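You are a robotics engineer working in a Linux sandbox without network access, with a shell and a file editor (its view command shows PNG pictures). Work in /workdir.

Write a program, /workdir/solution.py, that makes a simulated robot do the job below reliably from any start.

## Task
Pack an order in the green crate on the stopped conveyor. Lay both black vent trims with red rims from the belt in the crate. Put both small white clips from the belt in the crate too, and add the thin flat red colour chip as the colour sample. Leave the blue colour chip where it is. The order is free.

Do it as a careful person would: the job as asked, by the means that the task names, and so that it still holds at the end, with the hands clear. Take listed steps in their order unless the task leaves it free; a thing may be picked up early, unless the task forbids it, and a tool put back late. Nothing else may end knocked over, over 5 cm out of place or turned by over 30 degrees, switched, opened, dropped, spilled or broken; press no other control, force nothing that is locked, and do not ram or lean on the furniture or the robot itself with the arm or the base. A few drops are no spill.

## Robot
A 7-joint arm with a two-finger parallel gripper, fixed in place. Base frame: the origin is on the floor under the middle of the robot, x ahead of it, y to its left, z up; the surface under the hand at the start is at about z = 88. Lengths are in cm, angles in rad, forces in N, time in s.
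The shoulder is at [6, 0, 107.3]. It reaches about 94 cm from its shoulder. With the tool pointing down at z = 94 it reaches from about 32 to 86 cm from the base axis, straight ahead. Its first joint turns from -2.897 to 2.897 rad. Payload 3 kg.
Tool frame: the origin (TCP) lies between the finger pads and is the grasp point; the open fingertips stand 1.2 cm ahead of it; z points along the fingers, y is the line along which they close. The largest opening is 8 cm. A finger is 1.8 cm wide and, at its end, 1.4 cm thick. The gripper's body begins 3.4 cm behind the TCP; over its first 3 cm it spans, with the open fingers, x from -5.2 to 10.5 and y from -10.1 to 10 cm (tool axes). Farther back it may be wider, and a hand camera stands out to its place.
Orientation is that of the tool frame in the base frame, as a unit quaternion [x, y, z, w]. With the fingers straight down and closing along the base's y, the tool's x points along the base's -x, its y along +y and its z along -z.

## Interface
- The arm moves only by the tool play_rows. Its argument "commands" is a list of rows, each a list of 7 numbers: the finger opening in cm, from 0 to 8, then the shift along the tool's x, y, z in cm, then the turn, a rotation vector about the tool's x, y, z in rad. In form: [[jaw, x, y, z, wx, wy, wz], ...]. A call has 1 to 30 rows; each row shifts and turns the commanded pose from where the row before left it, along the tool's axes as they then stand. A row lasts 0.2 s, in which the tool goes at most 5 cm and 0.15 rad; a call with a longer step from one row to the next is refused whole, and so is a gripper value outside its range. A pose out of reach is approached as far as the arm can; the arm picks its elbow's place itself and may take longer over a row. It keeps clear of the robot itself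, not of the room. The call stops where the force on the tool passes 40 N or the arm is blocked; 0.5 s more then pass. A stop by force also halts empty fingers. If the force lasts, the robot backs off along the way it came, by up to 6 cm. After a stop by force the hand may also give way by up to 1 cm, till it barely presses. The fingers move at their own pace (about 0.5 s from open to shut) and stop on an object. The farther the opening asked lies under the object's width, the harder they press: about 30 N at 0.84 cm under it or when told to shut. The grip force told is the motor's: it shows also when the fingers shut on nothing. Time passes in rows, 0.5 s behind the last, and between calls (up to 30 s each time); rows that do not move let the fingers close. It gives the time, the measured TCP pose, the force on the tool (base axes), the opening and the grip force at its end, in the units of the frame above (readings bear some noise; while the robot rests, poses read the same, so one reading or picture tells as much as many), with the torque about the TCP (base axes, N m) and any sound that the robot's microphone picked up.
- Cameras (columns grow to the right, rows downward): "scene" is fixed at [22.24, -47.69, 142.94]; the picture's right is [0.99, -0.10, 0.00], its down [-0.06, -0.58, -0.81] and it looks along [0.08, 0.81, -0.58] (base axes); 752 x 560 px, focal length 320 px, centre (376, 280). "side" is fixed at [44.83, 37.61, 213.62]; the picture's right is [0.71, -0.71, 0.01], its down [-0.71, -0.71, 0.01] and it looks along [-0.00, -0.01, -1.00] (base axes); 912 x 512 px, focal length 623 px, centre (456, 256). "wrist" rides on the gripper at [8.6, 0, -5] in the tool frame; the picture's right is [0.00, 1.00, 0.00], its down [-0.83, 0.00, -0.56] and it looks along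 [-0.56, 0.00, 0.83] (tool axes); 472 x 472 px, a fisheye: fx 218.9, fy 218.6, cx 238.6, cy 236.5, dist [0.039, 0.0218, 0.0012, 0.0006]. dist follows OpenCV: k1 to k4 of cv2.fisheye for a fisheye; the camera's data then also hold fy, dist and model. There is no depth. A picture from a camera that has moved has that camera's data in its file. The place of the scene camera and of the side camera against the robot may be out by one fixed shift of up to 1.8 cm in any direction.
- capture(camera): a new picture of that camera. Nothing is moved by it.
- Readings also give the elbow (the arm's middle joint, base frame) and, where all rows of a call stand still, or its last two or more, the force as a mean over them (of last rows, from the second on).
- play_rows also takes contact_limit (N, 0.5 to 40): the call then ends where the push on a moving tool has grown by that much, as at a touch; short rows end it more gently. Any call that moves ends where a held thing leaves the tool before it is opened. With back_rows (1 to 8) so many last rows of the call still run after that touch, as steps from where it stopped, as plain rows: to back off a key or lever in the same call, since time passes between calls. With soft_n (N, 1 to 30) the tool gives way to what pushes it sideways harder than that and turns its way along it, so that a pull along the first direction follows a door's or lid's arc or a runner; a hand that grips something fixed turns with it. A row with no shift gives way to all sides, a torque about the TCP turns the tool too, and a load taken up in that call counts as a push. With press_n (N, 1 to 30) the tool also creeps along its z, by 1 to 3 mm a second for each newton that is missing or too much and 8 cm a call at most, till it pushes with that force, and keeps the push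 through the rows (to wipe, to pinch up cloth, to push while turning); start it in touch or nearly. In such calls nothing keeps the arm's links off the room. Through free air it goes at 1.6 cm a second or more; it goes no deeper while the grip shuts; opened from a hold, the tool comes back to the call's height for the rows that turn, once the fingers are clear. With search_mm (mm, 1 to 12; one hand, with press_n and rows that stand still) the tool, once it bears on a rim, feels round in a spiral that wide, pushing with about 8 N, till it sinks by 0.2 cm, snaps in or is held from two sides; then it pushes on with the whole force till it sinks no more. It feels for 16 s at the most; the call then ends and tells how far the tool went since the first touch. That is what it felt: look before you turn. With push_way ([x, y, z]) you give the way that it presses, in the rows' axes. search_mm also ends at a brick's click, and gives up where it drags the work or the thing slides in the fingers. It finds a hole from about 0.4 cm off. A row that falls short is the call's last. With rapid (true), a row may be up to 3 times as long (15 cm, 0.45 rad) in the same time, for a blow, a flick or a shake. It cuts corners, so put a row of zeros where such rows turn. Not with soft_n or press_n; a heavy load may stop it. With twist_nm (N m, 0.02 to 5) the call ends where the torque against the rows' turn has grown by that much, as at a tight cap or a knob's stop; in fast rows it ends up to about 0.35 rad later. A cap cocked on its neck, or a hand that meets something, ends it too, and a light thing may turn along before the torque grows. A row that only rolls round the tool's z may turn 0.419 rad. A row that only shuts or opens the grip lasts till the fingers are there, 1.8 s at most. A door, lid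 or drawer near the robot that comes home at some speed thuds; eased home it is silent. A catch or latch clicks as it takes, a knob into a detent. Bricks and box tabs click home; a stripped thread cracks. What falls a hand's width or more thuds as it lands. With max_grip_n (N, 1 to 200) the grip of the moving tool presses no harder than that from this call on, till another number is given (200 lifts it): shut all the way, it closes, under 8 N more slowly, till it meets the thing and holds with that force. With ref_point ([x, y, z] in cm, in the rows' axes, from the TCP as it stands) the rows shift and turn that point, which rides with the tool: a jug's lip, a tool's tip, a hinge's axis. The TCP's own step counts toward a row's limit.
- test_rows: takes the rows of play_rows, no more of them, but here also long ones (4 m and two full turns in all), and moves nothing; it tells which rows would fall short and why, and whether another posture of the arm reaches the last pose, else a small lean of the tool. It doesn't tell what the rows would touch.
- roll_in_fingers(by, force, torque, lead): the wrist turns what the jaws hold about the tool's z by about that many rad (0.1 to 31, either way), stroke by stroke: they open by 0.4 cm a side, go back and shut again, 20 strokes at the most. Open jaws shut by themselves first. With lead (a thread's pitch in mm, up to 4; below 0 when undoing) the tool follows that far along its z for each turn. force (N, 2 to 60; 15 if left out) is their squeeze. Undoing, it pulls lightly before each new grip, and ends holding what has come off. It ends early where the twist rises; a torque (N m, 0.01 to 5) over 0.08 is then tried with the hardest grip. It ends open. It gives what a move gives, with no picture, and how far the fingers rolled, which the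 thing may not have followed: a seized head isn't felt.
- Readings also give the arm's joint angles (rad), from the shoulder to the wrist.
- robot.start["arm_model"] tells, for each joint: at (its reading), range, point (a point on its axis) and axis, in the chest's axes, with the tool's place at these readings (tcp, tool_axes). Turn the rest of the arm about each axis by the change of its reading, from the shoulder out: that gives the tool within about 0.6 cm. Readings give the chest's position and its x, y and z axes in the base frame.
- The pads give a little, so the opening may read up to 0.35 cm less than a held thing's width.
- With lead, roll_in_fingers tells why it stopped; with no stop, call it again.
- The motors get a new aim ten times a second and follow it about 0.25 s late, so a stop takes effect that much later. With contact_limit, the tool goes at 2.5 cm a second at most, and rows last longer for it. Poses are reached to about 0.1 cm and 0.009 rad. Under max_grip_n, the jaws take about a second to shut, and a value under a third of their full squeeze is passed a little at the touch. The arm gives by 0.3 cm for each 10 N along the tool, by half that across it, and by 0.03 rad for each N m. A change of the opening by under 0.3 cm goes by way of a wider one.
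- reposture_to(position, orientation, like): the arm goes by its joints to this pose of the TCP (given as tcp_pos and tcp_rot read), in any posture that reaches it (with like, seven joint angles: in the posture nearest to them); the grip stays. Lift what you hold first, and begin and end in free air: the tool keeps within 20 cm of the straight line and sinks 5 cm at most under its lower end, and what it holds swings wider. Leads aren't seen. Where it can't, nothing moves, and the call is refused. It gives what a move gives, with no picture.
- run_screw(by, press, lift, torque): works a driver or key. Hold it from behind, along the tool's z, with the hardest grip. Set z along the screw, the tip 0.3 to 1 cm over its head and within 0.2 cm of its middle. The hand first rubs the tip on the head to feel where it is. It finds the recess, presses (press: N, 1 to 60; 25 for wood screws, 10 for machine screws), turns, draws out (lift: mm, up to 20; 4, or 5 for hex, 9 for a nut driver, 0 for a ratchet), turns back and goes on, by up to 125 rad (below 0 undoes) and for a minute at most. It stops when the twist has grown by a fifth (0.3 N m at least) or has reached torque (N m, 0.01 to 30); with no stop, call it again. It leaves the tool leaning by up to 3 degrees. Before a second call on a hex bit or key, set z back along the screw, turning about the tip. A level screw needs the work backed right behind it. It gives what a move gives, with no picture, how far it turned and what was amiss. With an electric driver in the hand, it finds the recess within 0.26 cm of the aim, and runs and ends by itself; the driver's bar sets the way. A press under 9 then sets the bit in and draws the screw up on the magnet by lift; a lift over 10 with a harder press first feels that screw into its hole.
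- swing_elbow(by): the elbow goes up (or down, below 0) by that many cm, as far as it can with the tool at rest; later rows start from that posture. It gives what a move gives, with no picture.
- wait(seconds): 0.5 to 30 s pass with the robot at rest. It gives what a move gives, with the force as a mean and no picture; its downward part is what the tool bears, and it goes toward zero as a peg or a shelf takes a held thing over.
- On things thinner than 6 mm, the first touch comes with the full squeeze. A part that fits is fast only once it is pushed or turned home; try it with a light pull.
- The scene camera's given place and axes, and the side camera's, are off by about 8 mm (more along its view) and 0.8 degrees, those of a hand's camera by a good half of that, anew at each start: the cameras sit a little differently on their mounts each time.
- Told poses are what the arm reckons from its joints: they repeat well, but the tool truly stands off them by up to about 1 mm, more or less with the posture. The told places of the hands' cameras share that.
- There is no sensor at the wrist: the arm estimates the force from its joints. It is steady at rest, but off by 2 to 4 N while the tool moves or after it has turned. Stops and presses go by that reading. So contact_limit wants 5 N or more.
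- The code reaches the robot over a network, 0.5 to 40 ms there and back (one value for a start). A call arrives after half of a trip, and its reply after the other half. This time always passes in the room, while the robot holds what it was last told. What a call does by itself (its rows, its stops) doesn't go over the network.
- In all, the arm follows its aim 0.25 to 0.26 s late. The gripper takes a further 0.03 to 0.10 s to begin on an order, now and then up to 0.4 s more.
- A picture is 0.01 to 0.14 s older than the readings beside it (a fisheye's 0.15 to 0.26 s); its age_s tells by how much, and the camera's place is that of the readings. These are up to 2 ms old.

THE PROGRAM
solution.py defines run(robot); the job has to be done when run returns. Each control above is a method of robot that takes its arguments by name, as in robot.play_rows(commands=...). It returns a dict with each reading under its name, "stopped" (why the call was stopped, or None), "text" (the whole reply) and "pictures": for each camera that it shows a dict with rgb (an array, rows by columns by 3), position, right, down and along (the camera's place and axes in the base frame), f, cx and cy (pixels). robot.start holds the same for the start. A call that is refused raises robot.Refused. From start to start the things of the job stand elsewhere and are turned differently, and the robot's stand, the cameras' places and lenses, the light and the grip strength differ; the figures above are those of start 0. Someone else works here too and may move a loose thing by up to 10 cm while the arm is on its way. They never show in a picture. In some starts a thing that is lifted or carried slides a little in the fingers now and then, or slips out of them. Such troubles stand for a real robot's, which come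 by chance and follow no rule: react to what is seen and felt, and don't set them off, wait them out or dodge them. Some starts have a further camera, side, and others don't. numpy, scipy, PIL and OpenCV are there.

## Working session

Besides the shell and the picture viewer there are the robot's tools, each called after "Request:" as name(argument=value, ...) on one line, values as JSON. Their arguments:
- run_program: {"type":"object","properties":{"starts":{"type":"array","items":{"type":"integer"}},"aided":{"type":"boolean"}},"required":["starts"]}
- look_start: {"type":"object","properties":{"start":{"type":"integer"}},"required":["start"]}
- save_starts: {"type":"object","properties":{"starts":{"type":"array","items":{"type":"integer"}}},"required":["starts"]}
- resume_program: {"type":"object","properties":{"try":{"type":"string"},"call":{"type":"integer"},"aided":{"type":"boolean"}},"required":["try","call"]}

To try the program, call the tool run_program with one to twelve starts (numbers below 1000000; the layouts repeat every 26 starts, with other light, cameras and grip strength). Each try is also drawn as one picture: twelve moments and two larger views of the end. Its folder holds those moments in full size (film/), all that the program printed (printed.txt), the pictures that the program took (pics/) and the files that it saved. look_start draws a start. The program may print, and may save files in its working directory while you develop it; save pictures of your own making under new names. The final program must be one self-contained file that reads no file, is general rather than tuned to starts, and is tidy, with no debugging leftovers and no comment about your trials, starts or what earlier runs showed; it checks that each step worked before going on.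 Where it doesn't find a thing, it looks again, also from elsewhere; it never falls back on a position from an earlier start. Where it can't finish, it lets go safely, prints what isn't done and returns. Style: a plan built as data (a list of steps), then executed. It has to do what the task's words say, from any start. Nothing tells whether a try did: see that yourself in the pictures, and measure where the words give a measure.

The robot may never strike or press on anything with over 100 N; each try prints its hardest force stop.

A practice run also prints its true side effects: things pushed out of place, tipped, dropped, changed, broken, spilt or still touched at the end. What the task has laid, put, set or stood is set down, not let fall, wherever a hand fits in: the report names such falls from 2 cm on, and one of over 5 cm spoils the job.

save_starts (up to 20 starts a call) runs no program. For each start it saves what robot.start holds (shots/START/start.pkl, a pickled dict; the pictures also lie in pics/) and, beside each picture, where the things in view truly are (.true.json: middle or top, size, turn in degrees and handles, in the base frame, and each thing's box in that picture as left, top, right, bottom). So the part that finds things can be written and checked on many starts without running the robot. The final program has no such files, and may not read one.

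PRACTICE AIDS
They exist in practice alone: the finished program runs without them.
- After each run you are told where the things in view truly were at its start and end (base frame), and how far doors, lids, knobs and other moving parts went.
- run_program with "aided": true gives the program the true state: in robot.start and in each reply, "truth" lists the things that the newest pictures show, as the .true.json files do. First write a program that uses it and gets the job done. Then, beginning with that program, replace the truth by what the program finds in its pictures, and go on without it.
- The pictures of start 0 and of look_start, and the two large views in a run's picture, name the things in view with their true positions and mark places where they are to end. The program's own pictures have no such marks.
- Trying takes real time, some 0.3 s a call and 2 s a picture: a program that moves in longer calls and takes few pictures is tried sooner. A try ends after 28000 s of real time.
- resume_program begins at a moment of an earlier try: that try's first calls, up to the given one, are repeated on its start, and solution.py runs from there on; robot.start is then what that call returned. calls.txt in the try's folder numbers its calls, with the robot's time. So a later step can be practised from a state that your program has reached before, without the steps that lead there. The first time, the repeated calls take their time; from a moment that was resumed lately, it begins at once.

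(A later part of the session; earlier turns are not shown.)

```bash
cd /workdir/dev; cat p1_head.py p7_job.py
```

```text
"""Packs two vent trims, two clips and the red colour chip into the green crate.

Lengths are in cm and angles in rad, in the robot's base frame unless said otherwise.
"""
from contextlib import suppress
from dataclasses import dataclass, field, replace
from functools import partial
from itertools import product

import cv2
import numpy as np
from scipy.optimize import least_squares
from scipy.spatial.transform import Rotation

# ---------------------------------------------------------------- shapes of the things
BELT_Z = 88.0
BELT_HALF = 19.25                       # half the width between the two bright rails
CHIP_HALF = np.array([2.75, 4.25])
SQUARE = np.array([(1, 1), (-1, 1), (-1, -1), (1, -1)])
CLIP_RADIUS = 1.1
FINGERTIP = 1.2                         # ahead of the tool's origin

# A trim in its own frame: the middle line of its red rim, and its outline with the tabs.
RIM_LINE = np.array([(5.0, 9.96), (-3.1, 10.4), (-3.85, 10.0), (-4.15, 8.85), (-5.27, 3.5), (-5.35, 1.9),
                     (-5.08, -2.3), (-4.4, -4.6), (-1.55, -10.2), (-0.96, -10.6), (7.04, -10.0)])
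RIM_Z = 1.45
TRIM_OUTLINE = np.array([(6.6, 12.9), (-4.0, 12.9), (-8.3, 6.6), (-8.3, -2.4), (-1.9, -13), (8.3, -13), (8.3, -9.5)])

# The crate's outside as (height, half length, half width, corner radius), and its inside.
CRATE_SLICES = ((0.0, 18.7, 13.7, 1.5), (10.4, 19.8, 14.8, 2.2), (11.9, 19.8, 14.8, 2.2))
CRATE_HALF = np.array([20.0, 15.0])
CRATE_INNER = np.array([18.25, 13.25])
CRATE_HEIGHT, CRATE_FLOOR = 12.0, 0.4

# The guide rods that reach across the belt from posts at its near side.
ROD_Z, ROD_RADIUS, POST_TOP = 109.4, 0.9, 118.5
ROD_FROM, ROD_SLEEVE, ROD_TO = -23.5, -6.0, 13.5


def turn2(angle):
    c, s = np.cos(angle), np.sin(angle)
    return np.array([[c, -s], [s, c]])


def heading(angle):
    return np.stack([np.cos(angle), np.sin(angle)], -1)


def wrap(angle, period=2 * np.pi):
    return (angle + period / 2) % period - period / 2


def at_height(xy, z):
    xy = np.asarray(xy, float)
    return np.concatenate([xy, np.broadcast_to(np.asarray(z, float)[..., None], xy.shape[:-1] + (1,))], -1)


def unit(vectors):
    return vectors / np.linalg.norm(vectors, axis=-1, keepdims=True)


def square_to(vectors, axis):
    """The direction of the part of the vectors that is square to the axis."""
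    return unit(vectors - np.sum(vectors * axis, -1, keepdims=True) * axis)


def box_distance(points, half):
    """Signed distance from points to a box about the origin."""
    d = np.abs(points) - half
    return np.linalg.norm(np.maximum(d, 0), axis=-1) + np.minimum(d.max(-1), 0)


def along_line(corners, step):
    """Evenly spread points on a polyline."""
    lengths = np.append(0, np.cumsum(np.linalg.norm(np.diff(corners, axis=0), axis=1)))
    spots = np.linspace(0, lengths[-1], int(np.ceil(lengths[-1] / step)) + 1)
    return np.stack([np.interp(spots, lengths, column) for column in np.transpose(corners)], -1)


def rigid(place, axes):
    """A pose (or many) as a 4 x 4 matrix."""
    pose = np.zeros(np.broadcast_shapes(np.shape(place)[:-1], np.shape(axes)[:-2]) + (4, 4))
    pose[..., :3, :3], pose[..., :3, 3], pose[..., 3, 3] = axes, place, 1
    return pose


def lying(x, y, yaw, z=BELT_Z):
    """The pose of a thing that lies level; its frame's origin is on its underside."""
    return rigid([x, y, z], Rotation.from_rotvec([0, 0, yaw]).as_matrix())


def carried(pose, points):
    """Points given in a pose's frame, in the base frame."""
    return np.asarray(points, float) @ np.swapaxes(pose[..., :3, :3], -1, -2) + pose[..., None, :3, 3]


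def yaw_of(pose):
    return np.arctan2(pose[..., 1, 0], pose[..., 0, 0])



# ---------------------------------------------------------------- the job
def in_plain_view(thing, view):
    """Whether the view would have to show the thing, if it were still there."""
    corners = thing.corners()
    around = corners + 1.5 * unit(corners - thing.pose[:3, 3])
    near = np.linalg.norm(thing.place - view.place[:2]) < 0.8 * (view.place[2] - BELT_Z)
    return near and view.sample(view.rgb, around[None])[1].all()


def follow_thing(stance, before, after):
    """The stance carried along with a thing that is seen anew, and how far that takes it."""
    symmetry = before.kind.symmetry
    turn = wrap(yaw_of(after.pose) - yaw_of(before.pose), symmetry) if symmetry else 0.0
    place = after.place + turn2(turn) @ (stance[:2] - before.place)
    rise = (after.pose @ np.linalg.solve(before.pose, [*stance[:3], 1]))[2] - stance[2]
    moved = np.linalg.norm(place - stance[:2]) + 10 * abs(turn) + 0.5 * abs(rise)
    return np.array([*place, stance[2] + rise, stance[3] + turn, stance[4]]), moved


def nearest(things, place):
    return min(things, key=lambda thing: np.linalg.norm(thing.place - place), default=None)


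class Packer:
    def __init__(self, robot):
        self.arm, self.start_pictures = Arm(robot), list(robot.start["pictures"].values())
        self.room = Room(self.arm.shoulder)
        self.mount = np.zeros(6)        # correction to the hand camera's told place
        self.views = []                 # those of the first survey
        self.load = None                # what the hand holds, posed in the tool's frame
        self.aim = None                 # the stance at which it is to be let go
        self.trail = []                 # the way back out to free air
        self.drawn = []                 # for each haul of the crate, its direction and where the crate stood

    # ------------------------------------------------------------ getting about
    def go(self, stance, manner, within=1.0):
        self.arm.reach(stance, manner, within)
        if self.load and self.arm.gap < EMPTY:
            raise Trouble(f"the {self.load.kind.name} has slipped")

    def travel(self, goal):
        self.back_out()
        route = plan_route(self.room, self.arm.stance, goal, self.arm.gap, self.load)
        if route.merit < LEAST and route.margin < 0:
            raise Trouble("there is no clear way")
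        for stance in route.path[1:]:
            self.go(stance, LADEN if self.load else FREE)
        if not self.load:
            self.arm.raise_elbow(self.room.posture(goal)[1][2])

    def follow(self, path, manner=WARY, within=0.3):
        """Goes in among the things, and remembers the way back."""
        for stance in path:
            self.trail.append(self.arm.stance)
            self.go(stance, manner, within)

    def back_out(self):
        while self.trail:
            self.go(self.trail[-1], SLOW if self.load or len(self.trail) > 1 else LADEN)
            self.trail.pop()

    def open_to(self, opening):
        self.back_out()
        self.arm.grip(opening)

    # ------------------------------------------------------------ looking
    def look(self, stance=None):
        if stance is not None:
            self.travel(stance)
        return View(self.arm.picture(), self.mount)

    def look_at(self, place, attempt=0):
        """A view of a place from above; each further attempt is made from somewhere else."""
        aside = (0, 7, 10, 13)[attempt % 4] * heading(2.4 * attempt)
        return self.look(vantage(self.room, place + aside, HIGH_Z))

    def look_along(self, alongs, across=0.0):
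        if self.room.belt.local(self.arm.stance)[1] > np.mean(alongs):
            alongs = alongs[::-1]
        return [self.look_at(self.room.belt.world(across, along)) for along in alongs]

    def notice(self, views, kinds=KINDS):
        """Brings the list of the things on the belt up to date with these views."""
        room = self.room
        for kind in kinds:
            sightings = [(view, Thing(kind, pose)) for view in views for pose in kind.find(view, room.belt, BELT_Z)]
            sightings.sort(key=lambda sighting: np.linalg.norm(sighting[0].place - sighting[1].pose[:3, 3]))
            unseen = [thing for thing in room.on_belt(kind) if not any(in_plain_view(thing, view) for view in views)]
            kept = []
            for thing in [thing for view, thing in sightings if room.is_credible(thing, view)] + unseen:
                if all(np.linalg.norm(thing.place - other.place) > kind.same for other in kept):
                    kept.append(thing)
            room.things = [thing for thing in room.things if thing.kind is not kind] + kept

    def notice_crate(self, views):
        """Brings the crate's pose up to date with these views, if they show it clearly."""
        crate, sides = fit_crate(views, self.room.belt, self.room.crate)
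        if sides >= 3 and self.room.crate is None:
            self.room.crate = crate
        elif sides >= 3:
            yaw = yaw_of(self.room.crate)
            self.room = self.room.with_crate(lying(*crate[:2, 3], yaw + wrap(yaw_of(crate) - yaw, np.pi)))
        return sides >= 3

    def look_at_crate(self, first=0):
        for attempt in range(first, first + 4):
            view = self.look_at(self.room.crate[:2, 3], attempt)
            if self.notice_crate([view]):
                return view
        raise Trouble("the crate is not clearly seen")

    def spot_in_crate(self, thing, view):
        """Notes whether the view shows a thing in the crate, and if so how it lies."""
        pose = self.room.find_again(thing, view)
        if pose is not None and self.room.outside_crate(pose[:2, 3]) < -1:
            thing.pose, thing.seen = lying(*pose[:2, 3], yaw_of(pose), pose[2, 3]), True

    def locate(self, thing):
        """Looks how a fallen thing lies."""
        view = self.look_at(thing.place, thing.tries - 1)
        self.notice_crate([view])
        pose = self.room.find_again(thing, view)
        if pose is None:
            raise Trouble(f"the fallen {thing.kind.name} is not seen")
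        if not thing.seen:
            self.room.falls += list(self.room.in_crate_frame([thing.place, pose[:2, 3]]))
        thing.pose, thing.seen = pose, True

    def search(self, kind):
        """The things of a kind on the belt; if none is known, the belt is looked over, and again from elsewhere."""
        for attempt in range(2):
            if not self.room.on_belt(kind):
                self.notice(self.look_along(np.array([-45, -15, 15, 45]) + 14 * attempt, -8 * attempt))
        return self.room.on_belt(kind)

    # ------------------------------------------------------------ handling
    def choose(self, kind, count):
        """The thing of a kind to take next, or None: one that has fallen, else the nearest that gave no trouble."""
        room = self.room
        fallen = [thing for thing in room.fallen if thing.kind is kind]
        for thing in fallen:
            if thing.tries < 5:
                thing.tries += 1
                self.locate(thing)
                return thing
        if len(room.in_crate(kind)) + len(fallen) >= count:
            return None
        things = self.search(kind)
        if not things:
            raise Trouble(f"no {kind.name} is seen on the belt")
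        return min(things, key=lambda thing: room.outside_crate(thing.place)
                   + 100 * (sum(thing.outside(snag) < 2 for snag in room.snags) // 2))

    def sight(self, thing, stance):
        """The thing as it is now seen from a stance, or None."""
        known, view = self.room.things, self.look(stance)
        if thing in self.room.fallen:
            pose = self.room.find_again(thing, view)
            thing.pose = thing.pose if pose is None else pose
            return None if pose is None else thing
        self.notice([view])
        match = nearest([other for other in self.room.on_belt(thing.kind) if other not in known], thing.place)
        return match if match and np.linalg.norm(match.place - thing.place) < 12 else None

    def drag(self, thing):
        """Slides a flat thing in the crate to where the hand has room to take it; tells whether it could."""
        approach = plan_drag(self.room, thing)
        if approach.margin < LEAST:
            return False
        above, touch, end = approach.path
        self.open_to(8.0)
        self.travel(above)
        self.follow([backed(touch, touch[2] + 2)])
        if self.arm.feel_down(touch[2] - 2, touch[2] + 1):
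            self.arm.drag(end - touch)
        self.trail = [backed(self.arm.stance, CARRY_Z)]
        self.open_to(thing.kind.wide)
        return self.sight(thing, vantage(self.room, thing.place, HIGH_Z)) is not None

    def hover(self, thing, sequels):
        """Brings the hand over a thing and looks closely; gives the thing as seen, and the stance to take it."""
        for _ in range(6):
            grasp, before = plan_grasp(self.room, thing, sequels), replace(thing)
            shut_in = thing.kind is not CLIP and self.room.outside_crate(thing.place) < 0 and grasp.margin < 0.6
            if shut_in and self.drag(thing):
                continue
            if grasp.margin < LEAST:
                self.room.snags += [np.append(thing.place, [0, 0, 0])] * 2
                self.notice([self.look_at(thing.place, 1)])
                raise Trouble(f"the {thing.kind.name} cannot be reached")
            seen = self.sight(thing, grasp.path[0]) or self.sight(thing, vantage(self.room, thing.place, CARRY_Z + 8))
            if seen is None:
                self.room.things = self.room.without(thing).things
                raise Trouble(f"the {thing.kind.name} is no longer there")
            (end, moved), thing = follow_thing(grasp.path[-1], before, seen), seen
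            if moved < 1.0:
                self.travel(backed(end, CARRY_Z))
                return thing, end
        raise Trouble(f"the {thing.kind.name}'s place is not clear")

    def take(self, thing, sequels=None):
        """Picks a thing up and makes sure that it is well held."""
        kind, arm, fell = thing.kind, self.arm, thing in self.room.fallen
        doubt = 0.7 if fell else 0.2        # about its height
        self.open_to(kind.wide)
        thing, end = self.hover(thing, sequels)
        self.room.snags.append(end)
        self.follow([backed(end, end[2] + 3)], WARY if fell else LADEN)
        arm.reach(backed(end, end[2] + doubt + 0.4) if kind.by_touch else end, WARY, 0.2)
        if kind.by_touch:
            touched = arm.feel_down(end[2] - doubt - 0.2, end[2] + 0.15)
            if not touched or abs(arm.stance[2] - end[2]) > doubt:
                raise Trouble(f"the fingertips did not come down right at the {kind.name}")
        arm.grip(0.0)
        if not kind.held[0] < arm.gap < kind.held[1]:
            arm.grip(kind.wide)
            raise Trouble(f"the fingers missed the {kind.name}")
        self.room.snags.pop()
        self.load, self.aim = in_hand(thing, end if fell else arm.stance), None
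        self.room = self.room.without(thing)
        self.back_out()
        if not kind.held[0] < arm.gap < kind.held[1] or (kind is TRIM and self.sag() > 3.2):
            self.set_down([end], leeway=9)
            (self.room.fallen if fell else self.room.things).append(thing)
            raise Trouble(f"the {kind.name} hung askew")

    def sag(self):
        """By how much the held trim is seen to hang lower than it would if it were level."""
        level = self.arm.pose @ self.load.pose
        pose, share = fit_trim(self.look(), level, leeway=(0.15, 1.0, 0.1))
        return level[2, 3] - Thing(TRIM, pose).corners()[:, 2].min() if share > 0.25 else np.inf

    def lay(self, approach, leeway=LEEWAY):
        """Carries the load to its place and sets it down there."""
        if approach.margin < LEAST:
            raise Trouble(f"there is no room for the {self.load.kind.name}")
        self.travel(approach.path[0])
        return self.set_down(approach.path[1:], leeway)

    def set_down(self, path, leeway):
        """Lowers the load till it rests, at most leeway above the path's end; lets go, and gives it as it lies."""
        *way, end = path
        kind, arm, self.aim = self.load.kind, self.arm, end
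        self.room.snags.append(end)
        self.follow([*way, backed(end, end[2] + leeway)])
        rests = arm.feel_down(end[2] - 5, end[2] + 0.6)
        if arm.gap < EMPTY:
            raise Trouble(f"the {kind.name} has slipped")
        if not rests or arm.stance[2] > end[2] + leeway - 0.2:
            raise Trouble(f"the {kind.name} did not come to rest where it should")
        self.room.snags.pop()
        pose = tool_pose(end) @ self.load.pose
        arm.grip(min(kind.loose, arm.gap + 1.3) if arm.gap < kind.loose else arm.gap + 0.5)
        self.load = None
        return Thing(kind, lying(*pose[:2, 3], yaw_of(pose), pose[2, 3]))

    def note_laid(self, thing):
        """Counts a thing as laid in the crate, and looks whether it is there."""
        self.room.packed.append(thing)
        self.room.falls = []
        view = self.look_at_crate()
        self.spot_in_crate(self.room.packed[-1], view)

    def note_loss(self):
        """Looks for a load that has slipped. Unless it was all but down in its place, it has to be laid anew."""
        kind, pose, self.load = self.load.kind, self.arm.pose @ self.load.pose, None
        lost = Thing(kind, lying(*pose[:2, 3], yaw_of(pose), self.room.level_at(pose[:2, 3])))
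        if self.aim is not None and self.arm.error(self.aim) < 1.8 and self.room.outside_crate(lost.place) < 0:
            self.note_laid(lost)
            return
        known = len(self.room.on_belt(kind))
        try:
            self.open_to(kind.wide)
            self.notice([self.look_at(lost.place)])
        finally:
            self.room.fallen += [lost] * (len(self.room.on_belt(kind)) <= known)

    def recover(self):
        """Gets out into free air with an empty hand; a load that is still held goes back on the belt."""
        if self.load and self.arm.gap < EMPTY:
            self.note_loss()
        self.back_out()
        if self.load:
            place = (self.arm.pose @ self.load.pose)[:2, 3]
            self.room.things.append(self.lay(plan_parking(self.room, self.load, place), leeway=7))
            self.back_out()

    def stroke(self, haul):
        """Slides the crate some way with the open fingers, and looks where it has got to."""
        approach = haul.approach(self.room)
        if approach.margin < LEAST:
            raise Trouble("the crate's wall cannot be reached")
        (above, hook, end), way = approach.path, heading(haul.outward)
        self.open_to(8.0)
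        self.travel(above)
        self.follow([hook])
        self.arm.move(end, **HAULING)
        free = shifted(self.arm.stance, -0.8 * np.sign(haul.length) * way)
        self.trail = [backed(free, CARRY_Z), free]
        self.room = replace(haul, length=(free - hook)[:2] @ way).result(self.room)
        self.look_at_crate()

    def slide_crate(self, outward, goal):
        """Slides the crate by the wall that faces about that way, until it has come to the goal."""
        for _ in range(4):
            outward += wrap(yaw_of(self.room.crate) - outward, np.pi / 2)
            haul = Haul(outward, (goal - self.room.crate[:2, 3]) @ heading(outward))
            if abs(haul.length) < 1.5:
                return
            self.stroke(haul)
        raise Trouble("the crate did not go all the way")

    # ------------------------------------------------------------ the steps of the plan
    def find_conveyor(self, attempt):
        self.arm.reach(raised(self.arm.stance, max(self.arm.stance[2], HIGH_Z)), FREE)
        views = [View(picture) for picture in self.start_pictures]
        if attempt:
            azimuth = (0, 0.8, -0.8)[attempt % 3]
            place = self.arm.shoulder[:2] + 48 * heading(azimuth)
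            self.arm.reach(np.array([*place, HIGH_Z, azimuth + np.pi, 0]), FREE)
            views = [self.look()]
        self.room.belt, score = find_belt(views, np.radians(np.arange(-100, 100, 1.5)), 0.5)
        if score < 0.15:
            raise Trouble("the conveyor is not seen")

    def interpret(self, kinds):
        """Takes the belt, the rods, the crate and these kinds of things from the views of the survey."""
        room = self.room
        room.belt = find_belt(self.views, room.belt.facing + np.radians(np.arange(-3, 3.1, 0.25)), 0.25)[0]
        room.rods = find_rods(self.views, room.belt)
        if not self.notice_crate(self.views):
            raise Trouble("the crate is not clearly seen")
        self.notice(self.views, kinds)

    def survey(self, attempt):
        self.views += self.look_along(np.array([-62, -36, -8, 22, 52]) + 7 * attempt, -4 * attempt)
        self.interpret((RED_CHIP, BLUE_CHIP))
        if not self.room.things:
            raise Trouble("no colour chip is seen")

    def calibrate(self, attempt):
        """Finds how the hand's camera sits, from a chip seen from several sides."""
        room, views = self.room, []
        chips = sorted(room.things, key=lambda chip: abs(np.linalg.norm(chip.place - room.shoulder[:2]) - 55))
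        place = chips[attempt % len(chips)].place
        for turn, z in ((1.7, 106), (3.1, 110), (4.5, 105), (5.7, 108)):
            yaw = room.azimuth(place) + turn
            stances = np.array([(*(place - back * heading(room.azimuth(place)) - 2 * heading(yaw)), z, yaw, 0)
                                for back in (0, 3, -3, 6, -6, 9, 12, 15)])
            clear = room.margin(stances, 8) > 3
            views += [self.look(stances[clear][0])] if clear.any() else []
        mount, misfit = fit_mount(self.views + views, room.belt)
        if misfit > 1.5:
            raise Trouble("the chip's sightings do not agree")
        self.mount = mount

    def take_stock(self, attempt):
        along = self.room.belt.local(self.room.crate[:2, 3])[1]
        self.views += self.look_along([along + 12 + 5 * attempt], -6) + [self.look_at(self.room.crate[:2, 3], attempt)]
        for view in self.views:
            view.remount(self.mount)
        self.interpret(KINDS)
        self.search(TRIM)

    def draw_crate_out(self, attempt):
        """Where a rod bars the way into the crate, draws the crate out from under it, clearing its way first."""
        haul = plan_haul(self.room)
        if haul is None:
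            return
        for blocker in haul.blockers(self.room):
            self.take(nearest(self.room.on_belt(blocker.kind), blocker.place) or blocker)
            parked = self.lay(plan_parking(haul.result(self.room), self.load, blocker.place))
            self.room.things.append(parked)
        self.notice([self.look_at(self.room.crate[:2, 3] + (haul.length + 20) * heading(haul.outward))])
        if any(haul.would_hit(self.room, thing) for thing in self.room.things):
            raise Trouble("the crate's way is not clear")
        self.drawn.append((haul.outward, self.room.crate[:2, 3]))
        self.slide_crate(haul.outward, haul.result(self.room).crate[:2, 3])

    def pack(self, kind, count, attempt):
        """Lays things of a kind in the crate until that many are in it."""
        if attempt > 1 and not self.room.fallen:
            self.look_at_crate(attempt)
        while thing := self.choose(kind, count):
            self.take(thing, trim_packings(self.room.without(thing)) if kind is TRIM else None)
            self.note_laid(self.lay(plan_packing(self.room, self.load)))

    def check_crate(self, attempt):
        """Looks again for what has not been seen in the crate, and for what may have come along on a trim."""
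        known = [thing for thing in self.room.fallen if thing.seen]
        self.room.fallen = [thing for thing in known if self.room.outside_crate(thing.place) < 0]
        self.room.packed += [Thing(thing.kind, thing.pose) for thing in known if thing not in self.room.fallen]
        for turn in range(1, 4):
            if not all(thing.seen for thing in self.room.packed):
                view = self.look_at_crate(turn + attempt)
                for thing in [thing for thing in self.room.packed if not thing.seen]:
                    self.spot_in_crate(thing, view)
        self.room.packed = [thing for thing in self.room.packed if thing.seen]

    def make_up(self, attempt):
        first = attempt % len(ORDER)
        for kind, count in ORDER[first:] + ORDER[:first]:
            self.pack(kind, count, 0)

    def open_points(self):
        """What of the job is not done."""
        points = [f"{count - len(self.room.in_crate(kind))} of {count} {kind.name}(s) not seen laid in the crate"
                  for kind, count in ORDER if len(self.room.in_crate(kind)) < count]
        points += [f"a {thing.kind.name} lies as it fell" for thing in self.room.fallen]
        return points + ["the crate is not back in its place"] * bool(self.drawn)

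    def push_crate_back(self, attempt):
        while self.drawn:
            self.look_at_crate(attempt)
            self.slide_crate(*self.drawn[-1])
            self.drawn.pop()

    def withdraw(self, attempt):
        if self.arm.stance[2] < HIGH_Z - 1:
            self.travel(vantage(self.room, self.arm.stance[:2], HIGH_Z))


@dataclass
class Step:
    what: str
    action: callable
    arguments: tuple = ()
    attempts: int = 3
    vital: bool = False     # the later steps cannot do without it


# The small things go in first: from the crate's flat floor they can be picked up again if they slip.
ORDER = ((CLIP, 2), (RED_CHIP, 1), (TRIM, 2))
PLAN = [
    Step("find the conveyor", Packer.find_conveyor, attempts=4, vital=True),
    Step("look over the belt", Packer.survey, vital=True),
    Step("calibrate the hand's camera", Packer.calibrate),
    Step("find the crate and the things", Packer.take_stock, vital=True),
    Step("draw the crate clear of the rods", Packer.draw_crate_out, attempts=8),
    Step("put both clips in the crate", Packer.pack, ORDER[0], attempts=12),
    Step("add the red chip", Packer.pack, ORDER[1], attempts=10),
    Step("lay both vent trims in the crate", Packer.pack, ORDER[2], attempts=14),
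    Step("check what is in the crate", Packer.check_crate),
    Step("make up what is missing", Packer.make_up, attempts=6),
    Step("push the crate back to its place", Packer.push_crate_back, attempts=4),
    Step("take the hand clear", Packer.withdraw),
]


def perform(packer, step):
    for attempt in range(step.attempts):
        try:
            packer.recover()
            step.action(packer, *step.arguments, attempt)
            return True
        except Trouble as trouble:
            print(f"{step.what}: {trouble}")
    return False


def run(robot):
    packer = Packer(robot)
    for step in PLAN:
        if not perform(packer, step):
            print(f"Could not {step.what}.")
            if step.vital:
                break
    points = packer.open_points()
    print("Not done: " + "; ".join(points) if points else "The order is packed.")
```

```bash
cd /workdir/dev; cat p4_room.py p5_plan.py | head -600 | cut -c1-200 > /tmp/a.txt; head -c 29000 /tmp/a.txt
```

```text
# ---------------------------------------------------------------- the things to pack
@dataclass(eq=False)
class Kind:
    name: str
    outline: np.ndarray     # convex, counter-clockwise
    height: float
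    find: callable          # (view, belt, z) -> poses
    same: float             # sightings nearer together than this are of one thing
    symmetry: float         # a turn by this much leaves it as it is; 0 for a round thing
    grips: list             # (x, y, height, yaw of the tool's x, drawback), in the thing's frame
    by_touch: bool          # whether the fingertips touch down at the grip's height
    leans: tuple            # of the tool, to take it
    wide: float             # finger opening to take it
    loose: float            # and to let it go
    held: tuple             # least and greatest opening at which it is well held


def both_ways(x, y, height, yaw, drawback=0.0):
    return [(x, y, height, yaw, drawback), (x, y, height, yaw + np.pi, drawback)]


# A trim is pinched by its rim. It hangs level only if the fingertips are right down on its plate.
TRIM = Kind("vent trim", TRIM_OUTLINE, 2.0, find_trims, same=11, symmetry=2 * np.pi,
            grips=both_ways(1.5, -10.42, 1.82, 0.07) + both_ways(0.7, 10.5, 1.82, -0.055, 0.05)
            + both_ways(-5.27, 0.6, 2.42, 1.63, 1.2),
            by_touch=True, leans=(0,), wide=2.6, loose=2.6, held=(1.0, 1.6))
CLIP = Kind("white clip", 1.15 * CLIP_RADIUS * heading(np.arange(8) * np.pi / 4), 2.3, find_clips, same=2, symmetry=0,
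            grips=[(*off * heading(yaw), 1.6, yaw, off) for yaw in np.arange(16) * np.pi / 8 for off in (0, 0.5)],
            by_touch=False, leans=(0, 0.2, -0.2, -0.3, 0.4), wide=5.0, loose=2.4, held=(0.4, 2.7))
RED_CHIP = Kind("red chip", CHIP_HALF * SQUARE, 0.3, partial(find_chips, RED),
                same=5, symmetry=np.pi,
                grips=[grip for y in (0, 1.5, -1.5, 2.6, -2.6)
                       for grip in both_ways(0, y, FINGERTIP, np.pi / 2, 0.1 * abs(y))],
                by_touch=True, leans=(0, 0.12, -0.12, 0.24, -0.24, 0.4), wide=7.4, loose=6.4, held=(4.9, 5.9))
BLUE_CHIP = replace(RED_CHIP, name="blue chip", find=partial(find_chips, BLUE))
KINDS = (TRIM, RED_CHIP, BLUE_CHIP, CLIP)


@dataclass(eq=False)
class Thing:
    kind: Kind
    pose: np.ndarray
    seen: bool = False      # in the crate, after it was laid there
    tries: int = 0          # to pick it up again after a fall

    @property
    def place(self):
        return self.pose[:2, 3]

    @property
    def level(self):
        return self.corners()[:, 2].min()

    @property
    def top(self):
        return self.corners()[:, 2].max() + self.kind.height

    def corners(self):
        return carried(self.pose, at_height(self.kind.outline, 0))

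    def outside(self, xy):
        """How far the points are outside the thing's outline; below 0 within it."""
        corners = self.corners()[:, :2]
        normals = unit((np.roll(corners, -1, 0) - corners) @ turn2(np.pi / 2))
        return (np.asarray(xy)[..., :2] @ normals.T - np.sum(corners * normals, 1)).max(-1)

    def coincides(self, other):
        if self.kind is TRIM:
            return np.linalg.norm(self.corners() - other.corners(), axis=1).mean() < 1.2
        return np.linalg.norm(self.place - other.place) < 1.5

    def balls(self):
        edge = along_line(np.vstack([self.kind.outline, self.kind.outline[:1]]), 2.0)
        points = carried(self.pose, at_height(np.vstack([edge, self.kind.outline]), 0))
        return np.column_stack([points, np.zeros(len(points))])


# ---------------------------------------------------------------- the hand and the arm
# A stance is (x, y, z, yaw, lean): the tool's place, the heading of its x (the camera's side),
# and by how much the fingers swing from straight down toward that side. The yaw is not wrapped.
UPPER_ARM, FOREARM, WRIST_BACK, WRIST_SIDE = 32.66, 39.28, 20.7, 8.8
ROLL_MIDDLE, ROLL_HALF = -0.785, 2.86


def fill(low, high, radius):
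    """Balls (x, y, z, radius) that fill a box."""
    lines = [np.linspace(a + radius, b - radius, round((b - a) / radius / 1.8)) for a, b in zip(low, high)]
    return np.array([(*centre, radius) for centre in product(*lines)])


HAND = np.vstack([fill((-5.2, -10.2, -8.6), (3.0, 10.2, -3.4), 1.35),           # gripper's body
                  fill((3.0, -2.6, -8.6), (10.7, 2.6, -3.4), 1.35),             # camera
                  [(0, y, -12.5, 3.1) for y in (-3, -6)],                       # handle on the last link
                  [(0, 0, z, 4.5) for z in np.arange(-27, -10, 2.0)]])          # last links


def fingers(opening):
    return np.array([(x, side * (opening / 2 + 0.7), z, 0.7)
                     for x in (-0.2, 0.2) for side in (-1, 1) for z in (0.5, -1.0, -2.5)])


def tool_pose(stance):
    stance = np.asarray(stance, float)
    ahead, down = at_height(heading(stance[..., 3]), 0), np.array([0, 0, -1.0])
    c, s = np.cos(stance[..., 4:]), np.sin(stance[..., 4:])
    x, z = c * ahead - s * down, c * down + s * ahead
    return rigid(stance[..., :3], np.stack([x, np.cross(z, x), z], -1))


def raised(stance, z):
    stance = np.array(stance, float)
    stance[..., 2] = z
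    return stance


def shifted(stances, xy):
    return stances + np.append(xy, [0, 0, 0])


def backed(stance, z):
    """The stance drawn back along the fingers to that height."""
    return shifted(raised(stance, z), (stance[2] - z) * np.tan(stance[4]) * heading(stance[3]))


def between(waypoints, step=1.5):
    """Stances all along a path."""
    legs = [np.linspace(a, b, 2 + int(np.linalg.norm((b - a) * [1, 1, 1, 20, 20]) / step))
            for a, b in zip(waypoints, waypoints[1:])]
    return np.vstack(legs)


def prism_distance(beside, above):
    """Distance to an upright prism, from those to its outline and its top."""
    return np.hypot(np.maximum(beside, 0), np.maximum(above, 0)) + np.minimum(np.maximum(beside, above), 0)


@dataclass
class Room:
    """What is known of the robot's surroundings."""
    shoulder: np.ndarray
    belt: Belt = None
    crate: np.ndarray = None
    rods: list = field(default_factory=list)        # their places along the belt
    things: list = field(default_factory=list)      # on the belt
    packed: list = field(default_factory=list)      # in the crate
    fallen: list = field(default_factory=list)      # slipped from the fingers, and not onto the bare belt
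    falls: list = field(default_factory=list)       # where the thing in hand has come down, in the crate's frame
    snags: list = field(default_factory=list)       # stances at which something went wrong

    def with_crate(self, crate):
        """The room after the crate has gone to that pose with all that is in it."""
        motion = crate @ np.linalg.inv(self.crate)
        return replace(self, crate=crate, packed=[replace(t, pose=motion @ t.pose) for t in self.packed])

    def without(self, thing):
        return replace(self, things=[t for t in self.things if t is not thing],
                       fallen=[t for t in self.fallen if t is not thing])

    def everything(self):
        return self.things + self.packed + self.fallen

    def on_belt(self, kind):
        return [thing for thing in self.things if thing.kind is kind]

    def in_crate(self, kind):
        return [thing for thing in self.packed if thing.kind is kind]

    def in_crate_frame(self, xy):
        return (np.asarray(xy)[..., :2] - self.crate[:2, 3]) @ self.crate[:2, :2]

    def outside_crate(self, xy):
        return box_distance(self.in_crate_frame(xy), CRATE_HALF - 2) - 2

    def level_at(self, xy):
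        """The height at which a small thing would lie there: on a trim, on the crate's floor or on the belt."""
        tops = [thing.top for thing in self.everything() if thing.kind is TRIM and thing.outside(xy) < -0.5]
        return max(tops, default=BELT_Z + CRATE_FLOOR * (self.outside_crate(xy) < 0))

    def is_credible(self, thing, view):
        """Whether a thing would be borne at the height at which it is sighted, and is not a glint on a rod."""
        if thing.kind is TRIM:
            return self.outside_crate(thing.place) > 0
        sight = np.linspace(thing.pose[:3, 3], view.place, 30)
        return (abs(self.level_at(thing.place) - thing.level) < 0.1 and
                (thing.kind is not CLIP or replace(self, crate=None).distance(sight, np.inf).min() > 1.5))

    def find_again(self, thing, view):
        """The pose in which the view shows a thing that was laid down or has fallen; None if it doesn't."""
        if thing.kind is TRIM:
            sightings = [Thing(TRIM, pose) for pose in find_leaning_trims(view, thing.pose)]
        else:
            levels = {BELT_Z, BELT_Z + CRATE_FLOOR} | {other.top for other in self.everything()
                                                       if other.kind is TRIM and other.outside(thing.place) < 6}
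            sightings = [Thing(thing.kind, pose) for z in levels for pose in thing.kind.find(view, self.belt, z)]
            sightings = sorted([sighting for sighting in sightings if self.is_credible(sighting, view)],
                               key=lambda sighting: np.linalg.norm(sighting.place - thing.place))
        others = [other for other in self.everything() if other.kind is thing.kind and other is not thing]
        return next((sighting.pose for sighting in sightings if not any(map(sighting.coincides, others))), None)

    def azimuth(self, xy):
        away = np.asarray(xy)[..., :2] - self.shoulder[:2]
        return np.arctan2(away[..., 1], away[..., 0])

    def unwound(self, stances):
        """The stances with their yaws on the turn that the last joint can reach."""
        stances = np.array(stances, float)
        middle = self.azimuth(stances) + np.pi - ROLL_MIDDLE
        stances[..., 3] = middle + wrap(stances[..., 3] - middle)
        return stances

    def posture(self, stances):
        """The wrist's and the elbow's places with the elbow up, and the reach to spare (in cm)."""
        poses, up = tool_pose(stances), np.array([0, 0, 1.0])
        behind, aim = poses[..., :3, 3] - WRIST_BACK * poses[..., :3, 2], self.shoulder + 35 * up
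        for _ in range(3):
            side = square_to(aim - behind, poses[..., :3, 2])
            wrist = behind + WRIST_SIDE * side
            span, way = np.linalg.norm(wrist - self.shoulder, axis=-1, keepdims=True), unit(wrist - self.shoulder)
            out = np.clip((UPPER_ARM ** 2 - FOREARM ** 2 + span ** 2) / (2 * span), -UPPER_ARM, UPPER_ARM)
            elbow = self.shoulder + out * way + np.sqrt(UPPER_ARM ** 2 - out ** 2) * square_to(up, way)
            aim = elbow + 8 * up
        rough = self.azimuth(stances) + np.pi - stances[..., 3]
        x, y = (np.sum(side * poses[..., :3, axis], -1) for axis in (0, 1))
        roll = rough + wrap(np.arctan2(-y, x) - rough)
        spare = [1.5 * (UPPER_ARM + FOREARM - span[..., 0]), 0.5 * (span[..., 0] - 18.5),
                 7 * (ROLL_HALF - np.abs(roll - ROLL_MIDDLE))]
        return wrist, elbow, np.min(spare, 0)

    def distance(self, points, level):
        """From points to the crate's walls, the rods, and the things that stand higher than level."""
        z, result = points[..., 2], np.full(points.shape[:-1], 50.0)
        across, along = np.moveaxis(self.belt.local(points), -1, 0)
        for rod in self.rods:
            bar = np.hypot(np.maximum(np.maximum(across - ROD_TO, ROD_FROM - across), 0), z - ROD_Z)
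            post = np.hypot(across - ROD_FROM, np.maximum(z - POST_TOP, 0))
            result = np.minimum(result, np.hypot(bar, along - rod) - ROD_RADIUS - 0.3)
            result = np.minimum(result, np.hypot(post, along - rod) - np.where(z > ROD_Z - 4, 3.0, ROD_RADIUS))
        low = z < BELT_Z + CRATE_HEIGHT + 12
        if self.crate is not None:
            inner = -box_distance(self.in_crate_frame(points[low]), CRATE_INNER - 1.5) + 1.5
            beside = np.maximum(self.outside_crate(points[low]), inner + 0.04 * (z[low] - BELT_Z))
            result[low] = np.minimum(result[low], prism_distance(beside, z[low] - BELT_Z - CRATE_HEIGHT))
        for thing in self.everything():
            top = thing.top
            if top > level + 0.1:
                low = z < top + 6
                gap = prism_distance(thing.outside(points[low]), z[low] - top)
                result[low] = np.minimum(result[low], gap + 0.6)
        return result

    def margin(self, stances, opening, load=None, level=BELT_Z):
        """For each stance, the least room that is left: round the arm and its load, and in its reach.

        load is a thing posed in the tool's frame; level is the height of what lies under the hand.
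        """
        stances = np.asarray(stances, float)
        wrist, elbow, spare = self.posture(stances)
        balls = np.vstack([HAND, fingers(opening)] + ([load.balls()] if load else []))
        points = carried(tool_pose(stances), balls[:, :3])
        forearm = wrist[..., None, :] + (elbow - wrist)[..., None, :] * np.linspace(0, 1, 8)[:, None]
        return np.min([spare, (self.distance(points, level) - balls[:, 3]).min(-1),
                       (points[..., :len(HAND), 2] - HAND[:, 3]).min(-1) - level,
                       self.distance(forearm, level).min(-1) - 7], 0)


# ---------------------------------------------------------------- planning
CARRY_Z = BELT_Z + CRATE_HEIGHT + 6.0       # a load passes over the crate's rim and under the rods
UNDER_Z = BELT_Z + CRATE_HEIGHT - 1.5       # the gripper's body is over the rim and under the rods
HIGH_Z = POST_TOP + 6.5                     # the hand passes over everything
LEEWAY = 2.8                                # from this far over its place, a load is lowered by feel
LEAST, FAIR, AMPLE = 0.3, 1.0, 1.5          # margins


@dataclass
class Approach:
    """A way down from the carrying height, with its margin, and that less its drawbacks."""
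    path: list = ()
    margin: float = -np.inf
    merit: float = -np.inf


def best_approach(room, stances, drawbacks, opening, load=None, level=BELT_Z, wanted=AMPLE):
    """Of these stances the best, with a way to it: straight down, or down and sideways under a rod."""
    def worth(margin):
        return np.minimum(margin, wanted) - 5 * (margin < LEAST)

    stances, best = room.unwound(stances), Approach()
    for snag in room.snags:
        drawbacks = drawbacks + 0.4 * (np.linalg.norm((stances - snag) * [1, 1, 0, 3, 3], axis=1) < 1.5)
    margins = room.margin(stances, opening, load, level)
    if load:
        margins = np.minimum(margins, room.margin(raised(stances, UNDER_Z - 1), opening, load, level))
    bounds = worth(margins) - drawbacks
    for i in np.argsort(-bounds)[:80]:
        for offset in (0, 1.5, 3, 4.5) if load else (0,):
            if bounds[i] - 0.05 * offset < best.merit + 0.02:
                break
            aside = shifted(stances[i], offset * heading(room.belt.facing + np.pi / 2))
            bend = [raised(aside, UNDER_Z), raised(stances[i], UNDER_Z)] if offset else []
            path = [backed(aside, CARRY_Z), *bend, stances[i]]
            margin = room.margin(between(path), opening, load, level).min()
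            merit = worth(margin) - drawbacks[i] - 0.05 * offset
            best = Approach(path, margin, merit) if merit > best.merit else best
    return best


def best_of(approaches):
    return max(approaches, key=lambda approach: approach.merit, default=Approach())


def grip_stance(thing, grip, lean):
    """The stance for a grip; the tool leans by that much against the thing, which may itself lie aslant."""
    x, y, height, yaw, _ = grip
    dip = FINGERTIP * (np.cos(lean) - 1) + 0.9 * abs(np.sin(lean))
    ahead = thing.pose[:3, :2] @ heading(yaw)
    return np.array([*carried(thing.pose, [(x, y, height + dip)])[0], np.arctan2(ahead[1], ahead[0]),
                     lean + np.arcsin(ahead[2])])


def in_hand(thing, stance):
    """The thing posed in the tool's frame; the fingers set a trim square to themselves."""
    pose = np.linalg.inv(tool_pose(stance)) @ thing.pose
    if thing.kind is TRIM:
        pose = rigid([0, 0, 0], Rotation.from_rotvec(np.cross(pose[:3, 2], [0, 0, -1])).as_matrix()) @ pose
    return Thing(thing.kind, pose)


def plan_grasp(room, thing, sequels=None):
    """The best way to take a thing; sequels tells for each grip how well the thing can then be laid down."""
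    kind, room, stances, drawbacks = thing.kind, room.without(thing), [], []
    if not kind.symmetry:
        thing = Thing(kind, lying(*thing.place, yaw_of(room.crate), thing.level))
    extras = [AMPLE - max(sequel.merit, -2) for sequel in sequels] if sequels else np.zeros(len(kind.grips))
    for (grip, extra), lean in product(zip(kind.grips, extras), kind.leans):
        cant = abs(thing.pose[2, :2] @ heading(grip[3] + np.pi / 2))
        if cant < 0.3:
            stances.append(grip_stance(thing, grip, lean))
            drawbacks.append(grip[4] + extra + 2 * abs(lean) + 3 * cant)
    if not stances:
        return Approach()
    return best_approach(room, stances, np.array(drawbacks), kind.wide, level=thing.level)


def plan_drag(room, thing):
    """The way for the open fingers down onto a flat thing in the crate, and with it to where it can be taken."""
    room, yaw = room.without(thing), yaw_of(thing.pose)
    skew = wrap(yaw_of(room.crate) + np.pi / 2 - yaw, np.pi)
    goals = [Thing(thing.kind, lying(x, y, yaw + skew, thing.level))
             for x, y, _ in carried(room.crate, [(-3.9, 0, 0), (3.9, 0, 0)])]
    goal = max(goals, key=lambda goal: plan_grasp(room, goal).merit - 0.1 * np.linalg.norm(goal.place - thing.place))
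    stroke = np.array([*(goal.place - thing.place), 0, np.clip(2 * skew, -0.3, 0.3), 0])    # it turns half as far
    stances = room.unwound([grip_stance(thing, (x, y, thing.kind.height + FINGERTIP, turn, 0), 0)
                            for x, y, turn in product(range(-7, 8), range(-7, 8), np.arange(24) * np.pi / 12)])
    bearing = -thing.outside(carried(tool_pose(stances), fingers(8)[[0, 3], :3]))
    stances = stances[bearing.max(1) > 0.3]
    drawbacks = (np.maximum(FAIR - room.margin(stances + stroke, 8, level=thing.level), 0) +
                 0.1 * np.maximum(5 - bearing[bearing.max(1) > 0.3], 0).sum(1))
    approach = best_approach(room, stances, drawbacks, 8, level=thing.level, wanted=FAIR)
    return replace(approach, path=[*approach.path, approach.path[-1] + stroke])


def upright_stances(places, yaws, load):
    """Stances at all these places and yaws with the load's underside at z = 0, and its middles and corners."""
    stances = np.array([(*xy, 0, yaw, 0) for xy, yaw in product(places, yaws)])
    stances[:, 2] = -(tool_pose(stances[0]) @ load.pose)[2, 3]
    poses = tool_pose(stances)
    return stances, (poses @ load.pose)[:, :2, 3], carried(poses, load.corners())


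def apart(stances, load, things, room_between):
    """For each stance, whether the load's outline there keeps clear of those of the things."""
    poses, clear = tool_pose(stances) @ load.pose, np.ones(len(stances), bool)
    axes, shape = np.moveaxis(turn2(yaw_of(poses)), -1, 0), Thing(load.kind, np.eye(4))
    for thing in things:
        clear &= shape.outside((thing.balls()[:, :2] - poses[:, None, :2, 3]) @ axes).min(1) > room_between
        clear &= thing.outside(poses[:, :2, 3]) > 0
    return clear


def plan_packing(room, load):
    """The best way to lay a load in the crate: on its floor, or else on the trims that lie there."""
    large, step = load.kind is TRIM, 0.6
    spots = np.array(list(product(*[np.arange(-count, count + 1) * step for count in (CRATE_INNER - 5) // step])))
    lengthwise = round(2 * yaw_of(load.pose) / np.pi + 1) / 2
    squarely, skews = ([lengthwise, lengthwise + 1], 0.02) if large else (np.arange(4) / 2, 0.04)
    yaws = yaw_of(room.crate) + np.pi * np.add.outer(squarely, [0, -skews, skews]).ravel()
    stances, middles, corners = upright_stances(carried(room.crate, at_height(spots, 0))[:, :2], yaws, load)
    ends = carried(tool_pose(stances), [(-5, -10, 0), (-5, 10, 0), (10, 0, 0)])
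    free = (np.abs(room.in_crate_frame(np.hstack([corners, ends]))) < CRATE_INNER).all((1, 2))
    small = [thing for thing in room.packed + room.fallen if thing.kind is not TRIM]
    trims, middles_in_crate = room.in_crate(TRIM), room.in_crate_frame(middles)
    off_middle, drawbacks = np.abs(middles_in_crate[:, 1]), np.zeros(len(stances))
    if large:
        room = replace(room, packed=room.in_crate(CLIP) + trims)
        for thing in small:
            drawbacks += (1.5 if thing.kind is CLIP else 0.1) * ~apart(stances, load, [thing], 0.3)
    else:
        free &= apart(stances, load, small, 0.2)
        drawbacks += 1.5 * ~apart(stances, load, trim_berths(room) if load.kind is CLIP else [], 0.9)
    for fall in room.falls:     # what has fallen is laid on a fresh spot
        drawbacks += np.interp(np.linalg.norm(middles_in_crate - fall, axis=1), [0, 5.2, 5.8, 8], [2.5, 2, 0.2, 0])
    choices = []
    if not (large and trims):
        choices.append((BELT_Z + CRATE_FLOOR, free, 0.08 * np.abs(off_middle - 3) if large else 0.4 / (1 + off_middle)))
    if trims:
        bearing = -trims[-1].outside(middles)
        extras = 0.04 * np.linalg.norm(middles - trims[-1].place, axis=1) + 0.3 * np.maximum(3.5 - bearing, 0)
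        choices.append((trims[-1].top, free & (bearing > (1 if large else 3.5)), extras + 0.5 * (load.kind is CLIP)))
    best = best_of(best_approach(room, (stances + [0, 0, level, 0, 0])[fit], (drawbacks + extras)[fit],
                                 load.kind.loose, load, level, AMPLE if large else FAIR)
                   for level, fit, extras in choices if fit.any())
    return by_the_middle(room, best, load) if best.path and not (large or trims) else best


def by_the_middle(room, approach, load):
    """The same end, reached by going down nearer the crate's middle; by a wall, the hand can pick nothing up."""
    end = approach.path[-1]
    for share in (0.85, 0.7, 0.55, 0.4, 0.25):
        low = raised(shifted(end, share * (room.crate[:2, 3] - end[:2])), end[2] + LEEWAY)
        path = [raised(low, CARRY_Z), low, raised(end, low[2]), end]
        if room.margin(between(path), load.kind.loose, load).min() > min(approach.margin, FAIR) - 0.1:
            return replace(approach, path=path)
    return approach


def held_trims():
    trim = Thing(TRIM, lying(0, 0, 0))
    return [in_hand(trim, grip_stance(trim, grip, 0)) for grip in TRIM.grips]


def trim_packings(room):
    """For each grip on a trim, the best way to lay the trim in the crate."""
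    return [plan_packing(room, load) for load in held_trims()]


def trim_berths(room):
    """A trim as it would lie in the crate, either way round: the part of the floor to be kept free."""
    if room.in_crate(TRIM):
        return []
    packings = zip(trim_packings(replace(room, falls=[])), held_trims(), TRIM.grips)
    best, load, _ = max(packings, key=lambda packing: packing[0].merit - packing[2][4])
    return [Thing(TRIM, tool_pose(end) @ load.pose @ lying(0, 0, turn, 0))
            for end in best.path[-1:] for turn in (0, np.pi)]


def plan_parking(room, load, near):
    """The best way to lay a load on a free part of the belt, near that place."""
    alongs = room.belt.local([thing.place for thing in room.things] + [room.crate[:2, 3], near])[:, 1]
    places = room.belt.world(np.arange(-18, 19, 3.0)[:, None], np.arange(alongs.min(), alongs.max() + 16, 2.0))
    yaws = room.belt.facing + np.arange(4) * np.pi / 2
    stances, middles, corners = upright_stances(places.reshape(-1, 2), yaws, load)
    fit = room.belt.holds(corners, 1).all(1) & (room.outside_crate(corners).min(1) > 3)
    fit &= apart(stances, load, room.things, 1)
    if not fit.any():
        return Approach()
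    small = room.on_belt(CLIP) + room.on_belt(RED_CHIP)
    drawbacks = 0.02 * np.linalg.norm(middles - near, axis=1) + 1.5 * ~apart(stances, load, small, 3)
    return best_approach(room, (stances + [0, 0, BELT_Z, 0, 0])[fit], drawbacks[fit], load.kind.loose, load)


def plan_route(room, start, goal, opening, load=None):
    """Waypoints from one stance to another: the first of a list of ever wider ways that is clear."""
    need = min(2.3, *room.margin([start, goal], opening, load)) - 0.3
    middle = np.mean([start, goal], 0)
    alongs = room.belt.local([start, goal])[:, 1]
    detours = [[]] + [[np.array([*room.belt.world(across, along), 0, yaw, 0]) for yaw in yaws]
                      for along in (alongs.mean(), alongs.min() + 12, alongs.min() + 25) for across in (0, -10, 10)
                      for yaws in ([middle[3]], [goal[3]], [start[3]], [start[3], goal[3]])]
    routes = [[start, goal]]
    for z in [z for z in (CARRY_Z, CARRY_Z + 2, ROD_Z + 5, HIGH_Z) if z > min(start[2], goal[2]) - 1]:
        routes += [[start, *raised([*first, *detour, *last], z), goal] for detour in detours
                   for first, last in (([start], [goal]), ([], [goal]), ([start], []))]
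    best = Approach()
    for route in routes:
        margin = room.margin(between(route, 2.5), opening, load).min()
        best = best_of([best, Approach(route, margin - need, margin)])
        if margin > need:
            break
    return best


def vantage(room, target, z):
    """A stance at that height from which the hand's camera sees a place on the belt well."""
    back = np.arange(-12, 70, 2.0)
    lean = -np.clip(np.arctan2(back, z + 5 - BELT_Z), 0, 0.45)
    places = target - back[:, None] * heading(room.azimuth(target))
    stances = np.column_stack([at_height(places, z), np.full(len(back), room.azimuth(target) + np.pi), lean])
    merits = np.minimum(room.margin(stances, 8), 4) - 0.02 * np.abs(back + 2)
    return stances[merits.argmax()]


@dataclass
class Haul:
    """Sliding the crate like a drawer, by one wall: that wall's outward direction, and how far."""
    outward: float
    length: float

    def result(self, room):
        return room.with_crate(rigid(at_height(self.length * heading(self.outward), 0), np.eye(3)) @ room.crate)

    def would_hit(self, room, thing):
        now, then = (state.outside_crate(thing.balls()).min() for state in (room, self.result(room)))
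        return then < min(now - 0.5, 1.5)

    def would_shut_in(self, room, thing):
        return plan_grasp(self.result(room), thing).merit < min(plan_grasp(room, thing).merit - 0.1, 0.7)

    def blockers(self, room):
        """The things on the belt that the crate would come too near, for itself or for the hand."""
        return [thing for thing in room.things
                if self.would_hit(room, thing) or (thing.kind is not BLUE_CHIP and self.would_shut_in(room, thing))]

    def approach(self, room):
        """The open fingers' way down beside the wall (within it to pull, outside it to push), and along.

        Leaning fingers would press the rim down and tip the crate, so their stroke is short and rises.
        """
        way, options = heading(self.outward), []
        wall = room.crate[:2, 3] + (np.abs(way @ room.crate[:2, :2]) @ CRATE_HALF) * way
        gap, slack = (-3.2, 1.0) if self.length > 0 else (2.1, -1.2)
        for lean in (0, -0.15, -0.3, -0.45, -0.55) if self.length > 0 else (0,):
            z = BELT_Z + CRATE_HEIGHT - 1.1 - 1.6 * lean        # a leaning hand's camera must clear the rim
            hook = room.unwound([*(wall + gap * way), z, self.outward, lean])
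            length, rise = (min(self.length, 5), 0.9) if lean else (self.length, 0)
            path = [backed(hook, CARRY_Z), hook, raised(shifted(hook, (length + slack) * way), z + rise)]
            margin = replace(room, crate=None).margin(between(path), 8).min()
            options.append(Approach(path, margin, min(margin, FAIR) + lean))
        return best_of(options)


def trims_merit(room):
    """How well the worst placed trim on the belt can be taken and laid in the crate."""
    sequels = trim_packings(room)
    return min([plan_grasp(room, trim, sequels).merit for trim in room.on_belt(TRIM)] + [best_of(sequels).merit])


def plan_haul(room):
    """How to draw the crate out from under the rods so that the trims can be laid in; None if there is no need."""
    best, merit = None, trims_merit(room)
    if merit > FAIR:
        return None
    along = room.belt.local(room.crate[:2, 3])[1]
    lack = max([rod + 10 - along for rod in room.rods if rod < along + 15] + [5])
    for outward in yaw_of(room.crate) + np.arange(4) * np.pi / 2:
        gain = np.sin(outward - room.belt.facing)
        for share in (1, 0.85, 0.7, 0.55) if gain > 0.6 else ():
            haul = Haul(outward, share * lack / gain)
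            after, blockers = haul.result(room), haul.blockers(room)
            drawback = 1 - share + 0.3 * len(blockers)
            allowed = room.belt.holds(after.crate[:2, 3], 8) and all(t.kind is not BLUE_CHIP for t in blockers)
            if allowed and AMPLE - drawback > meri
```

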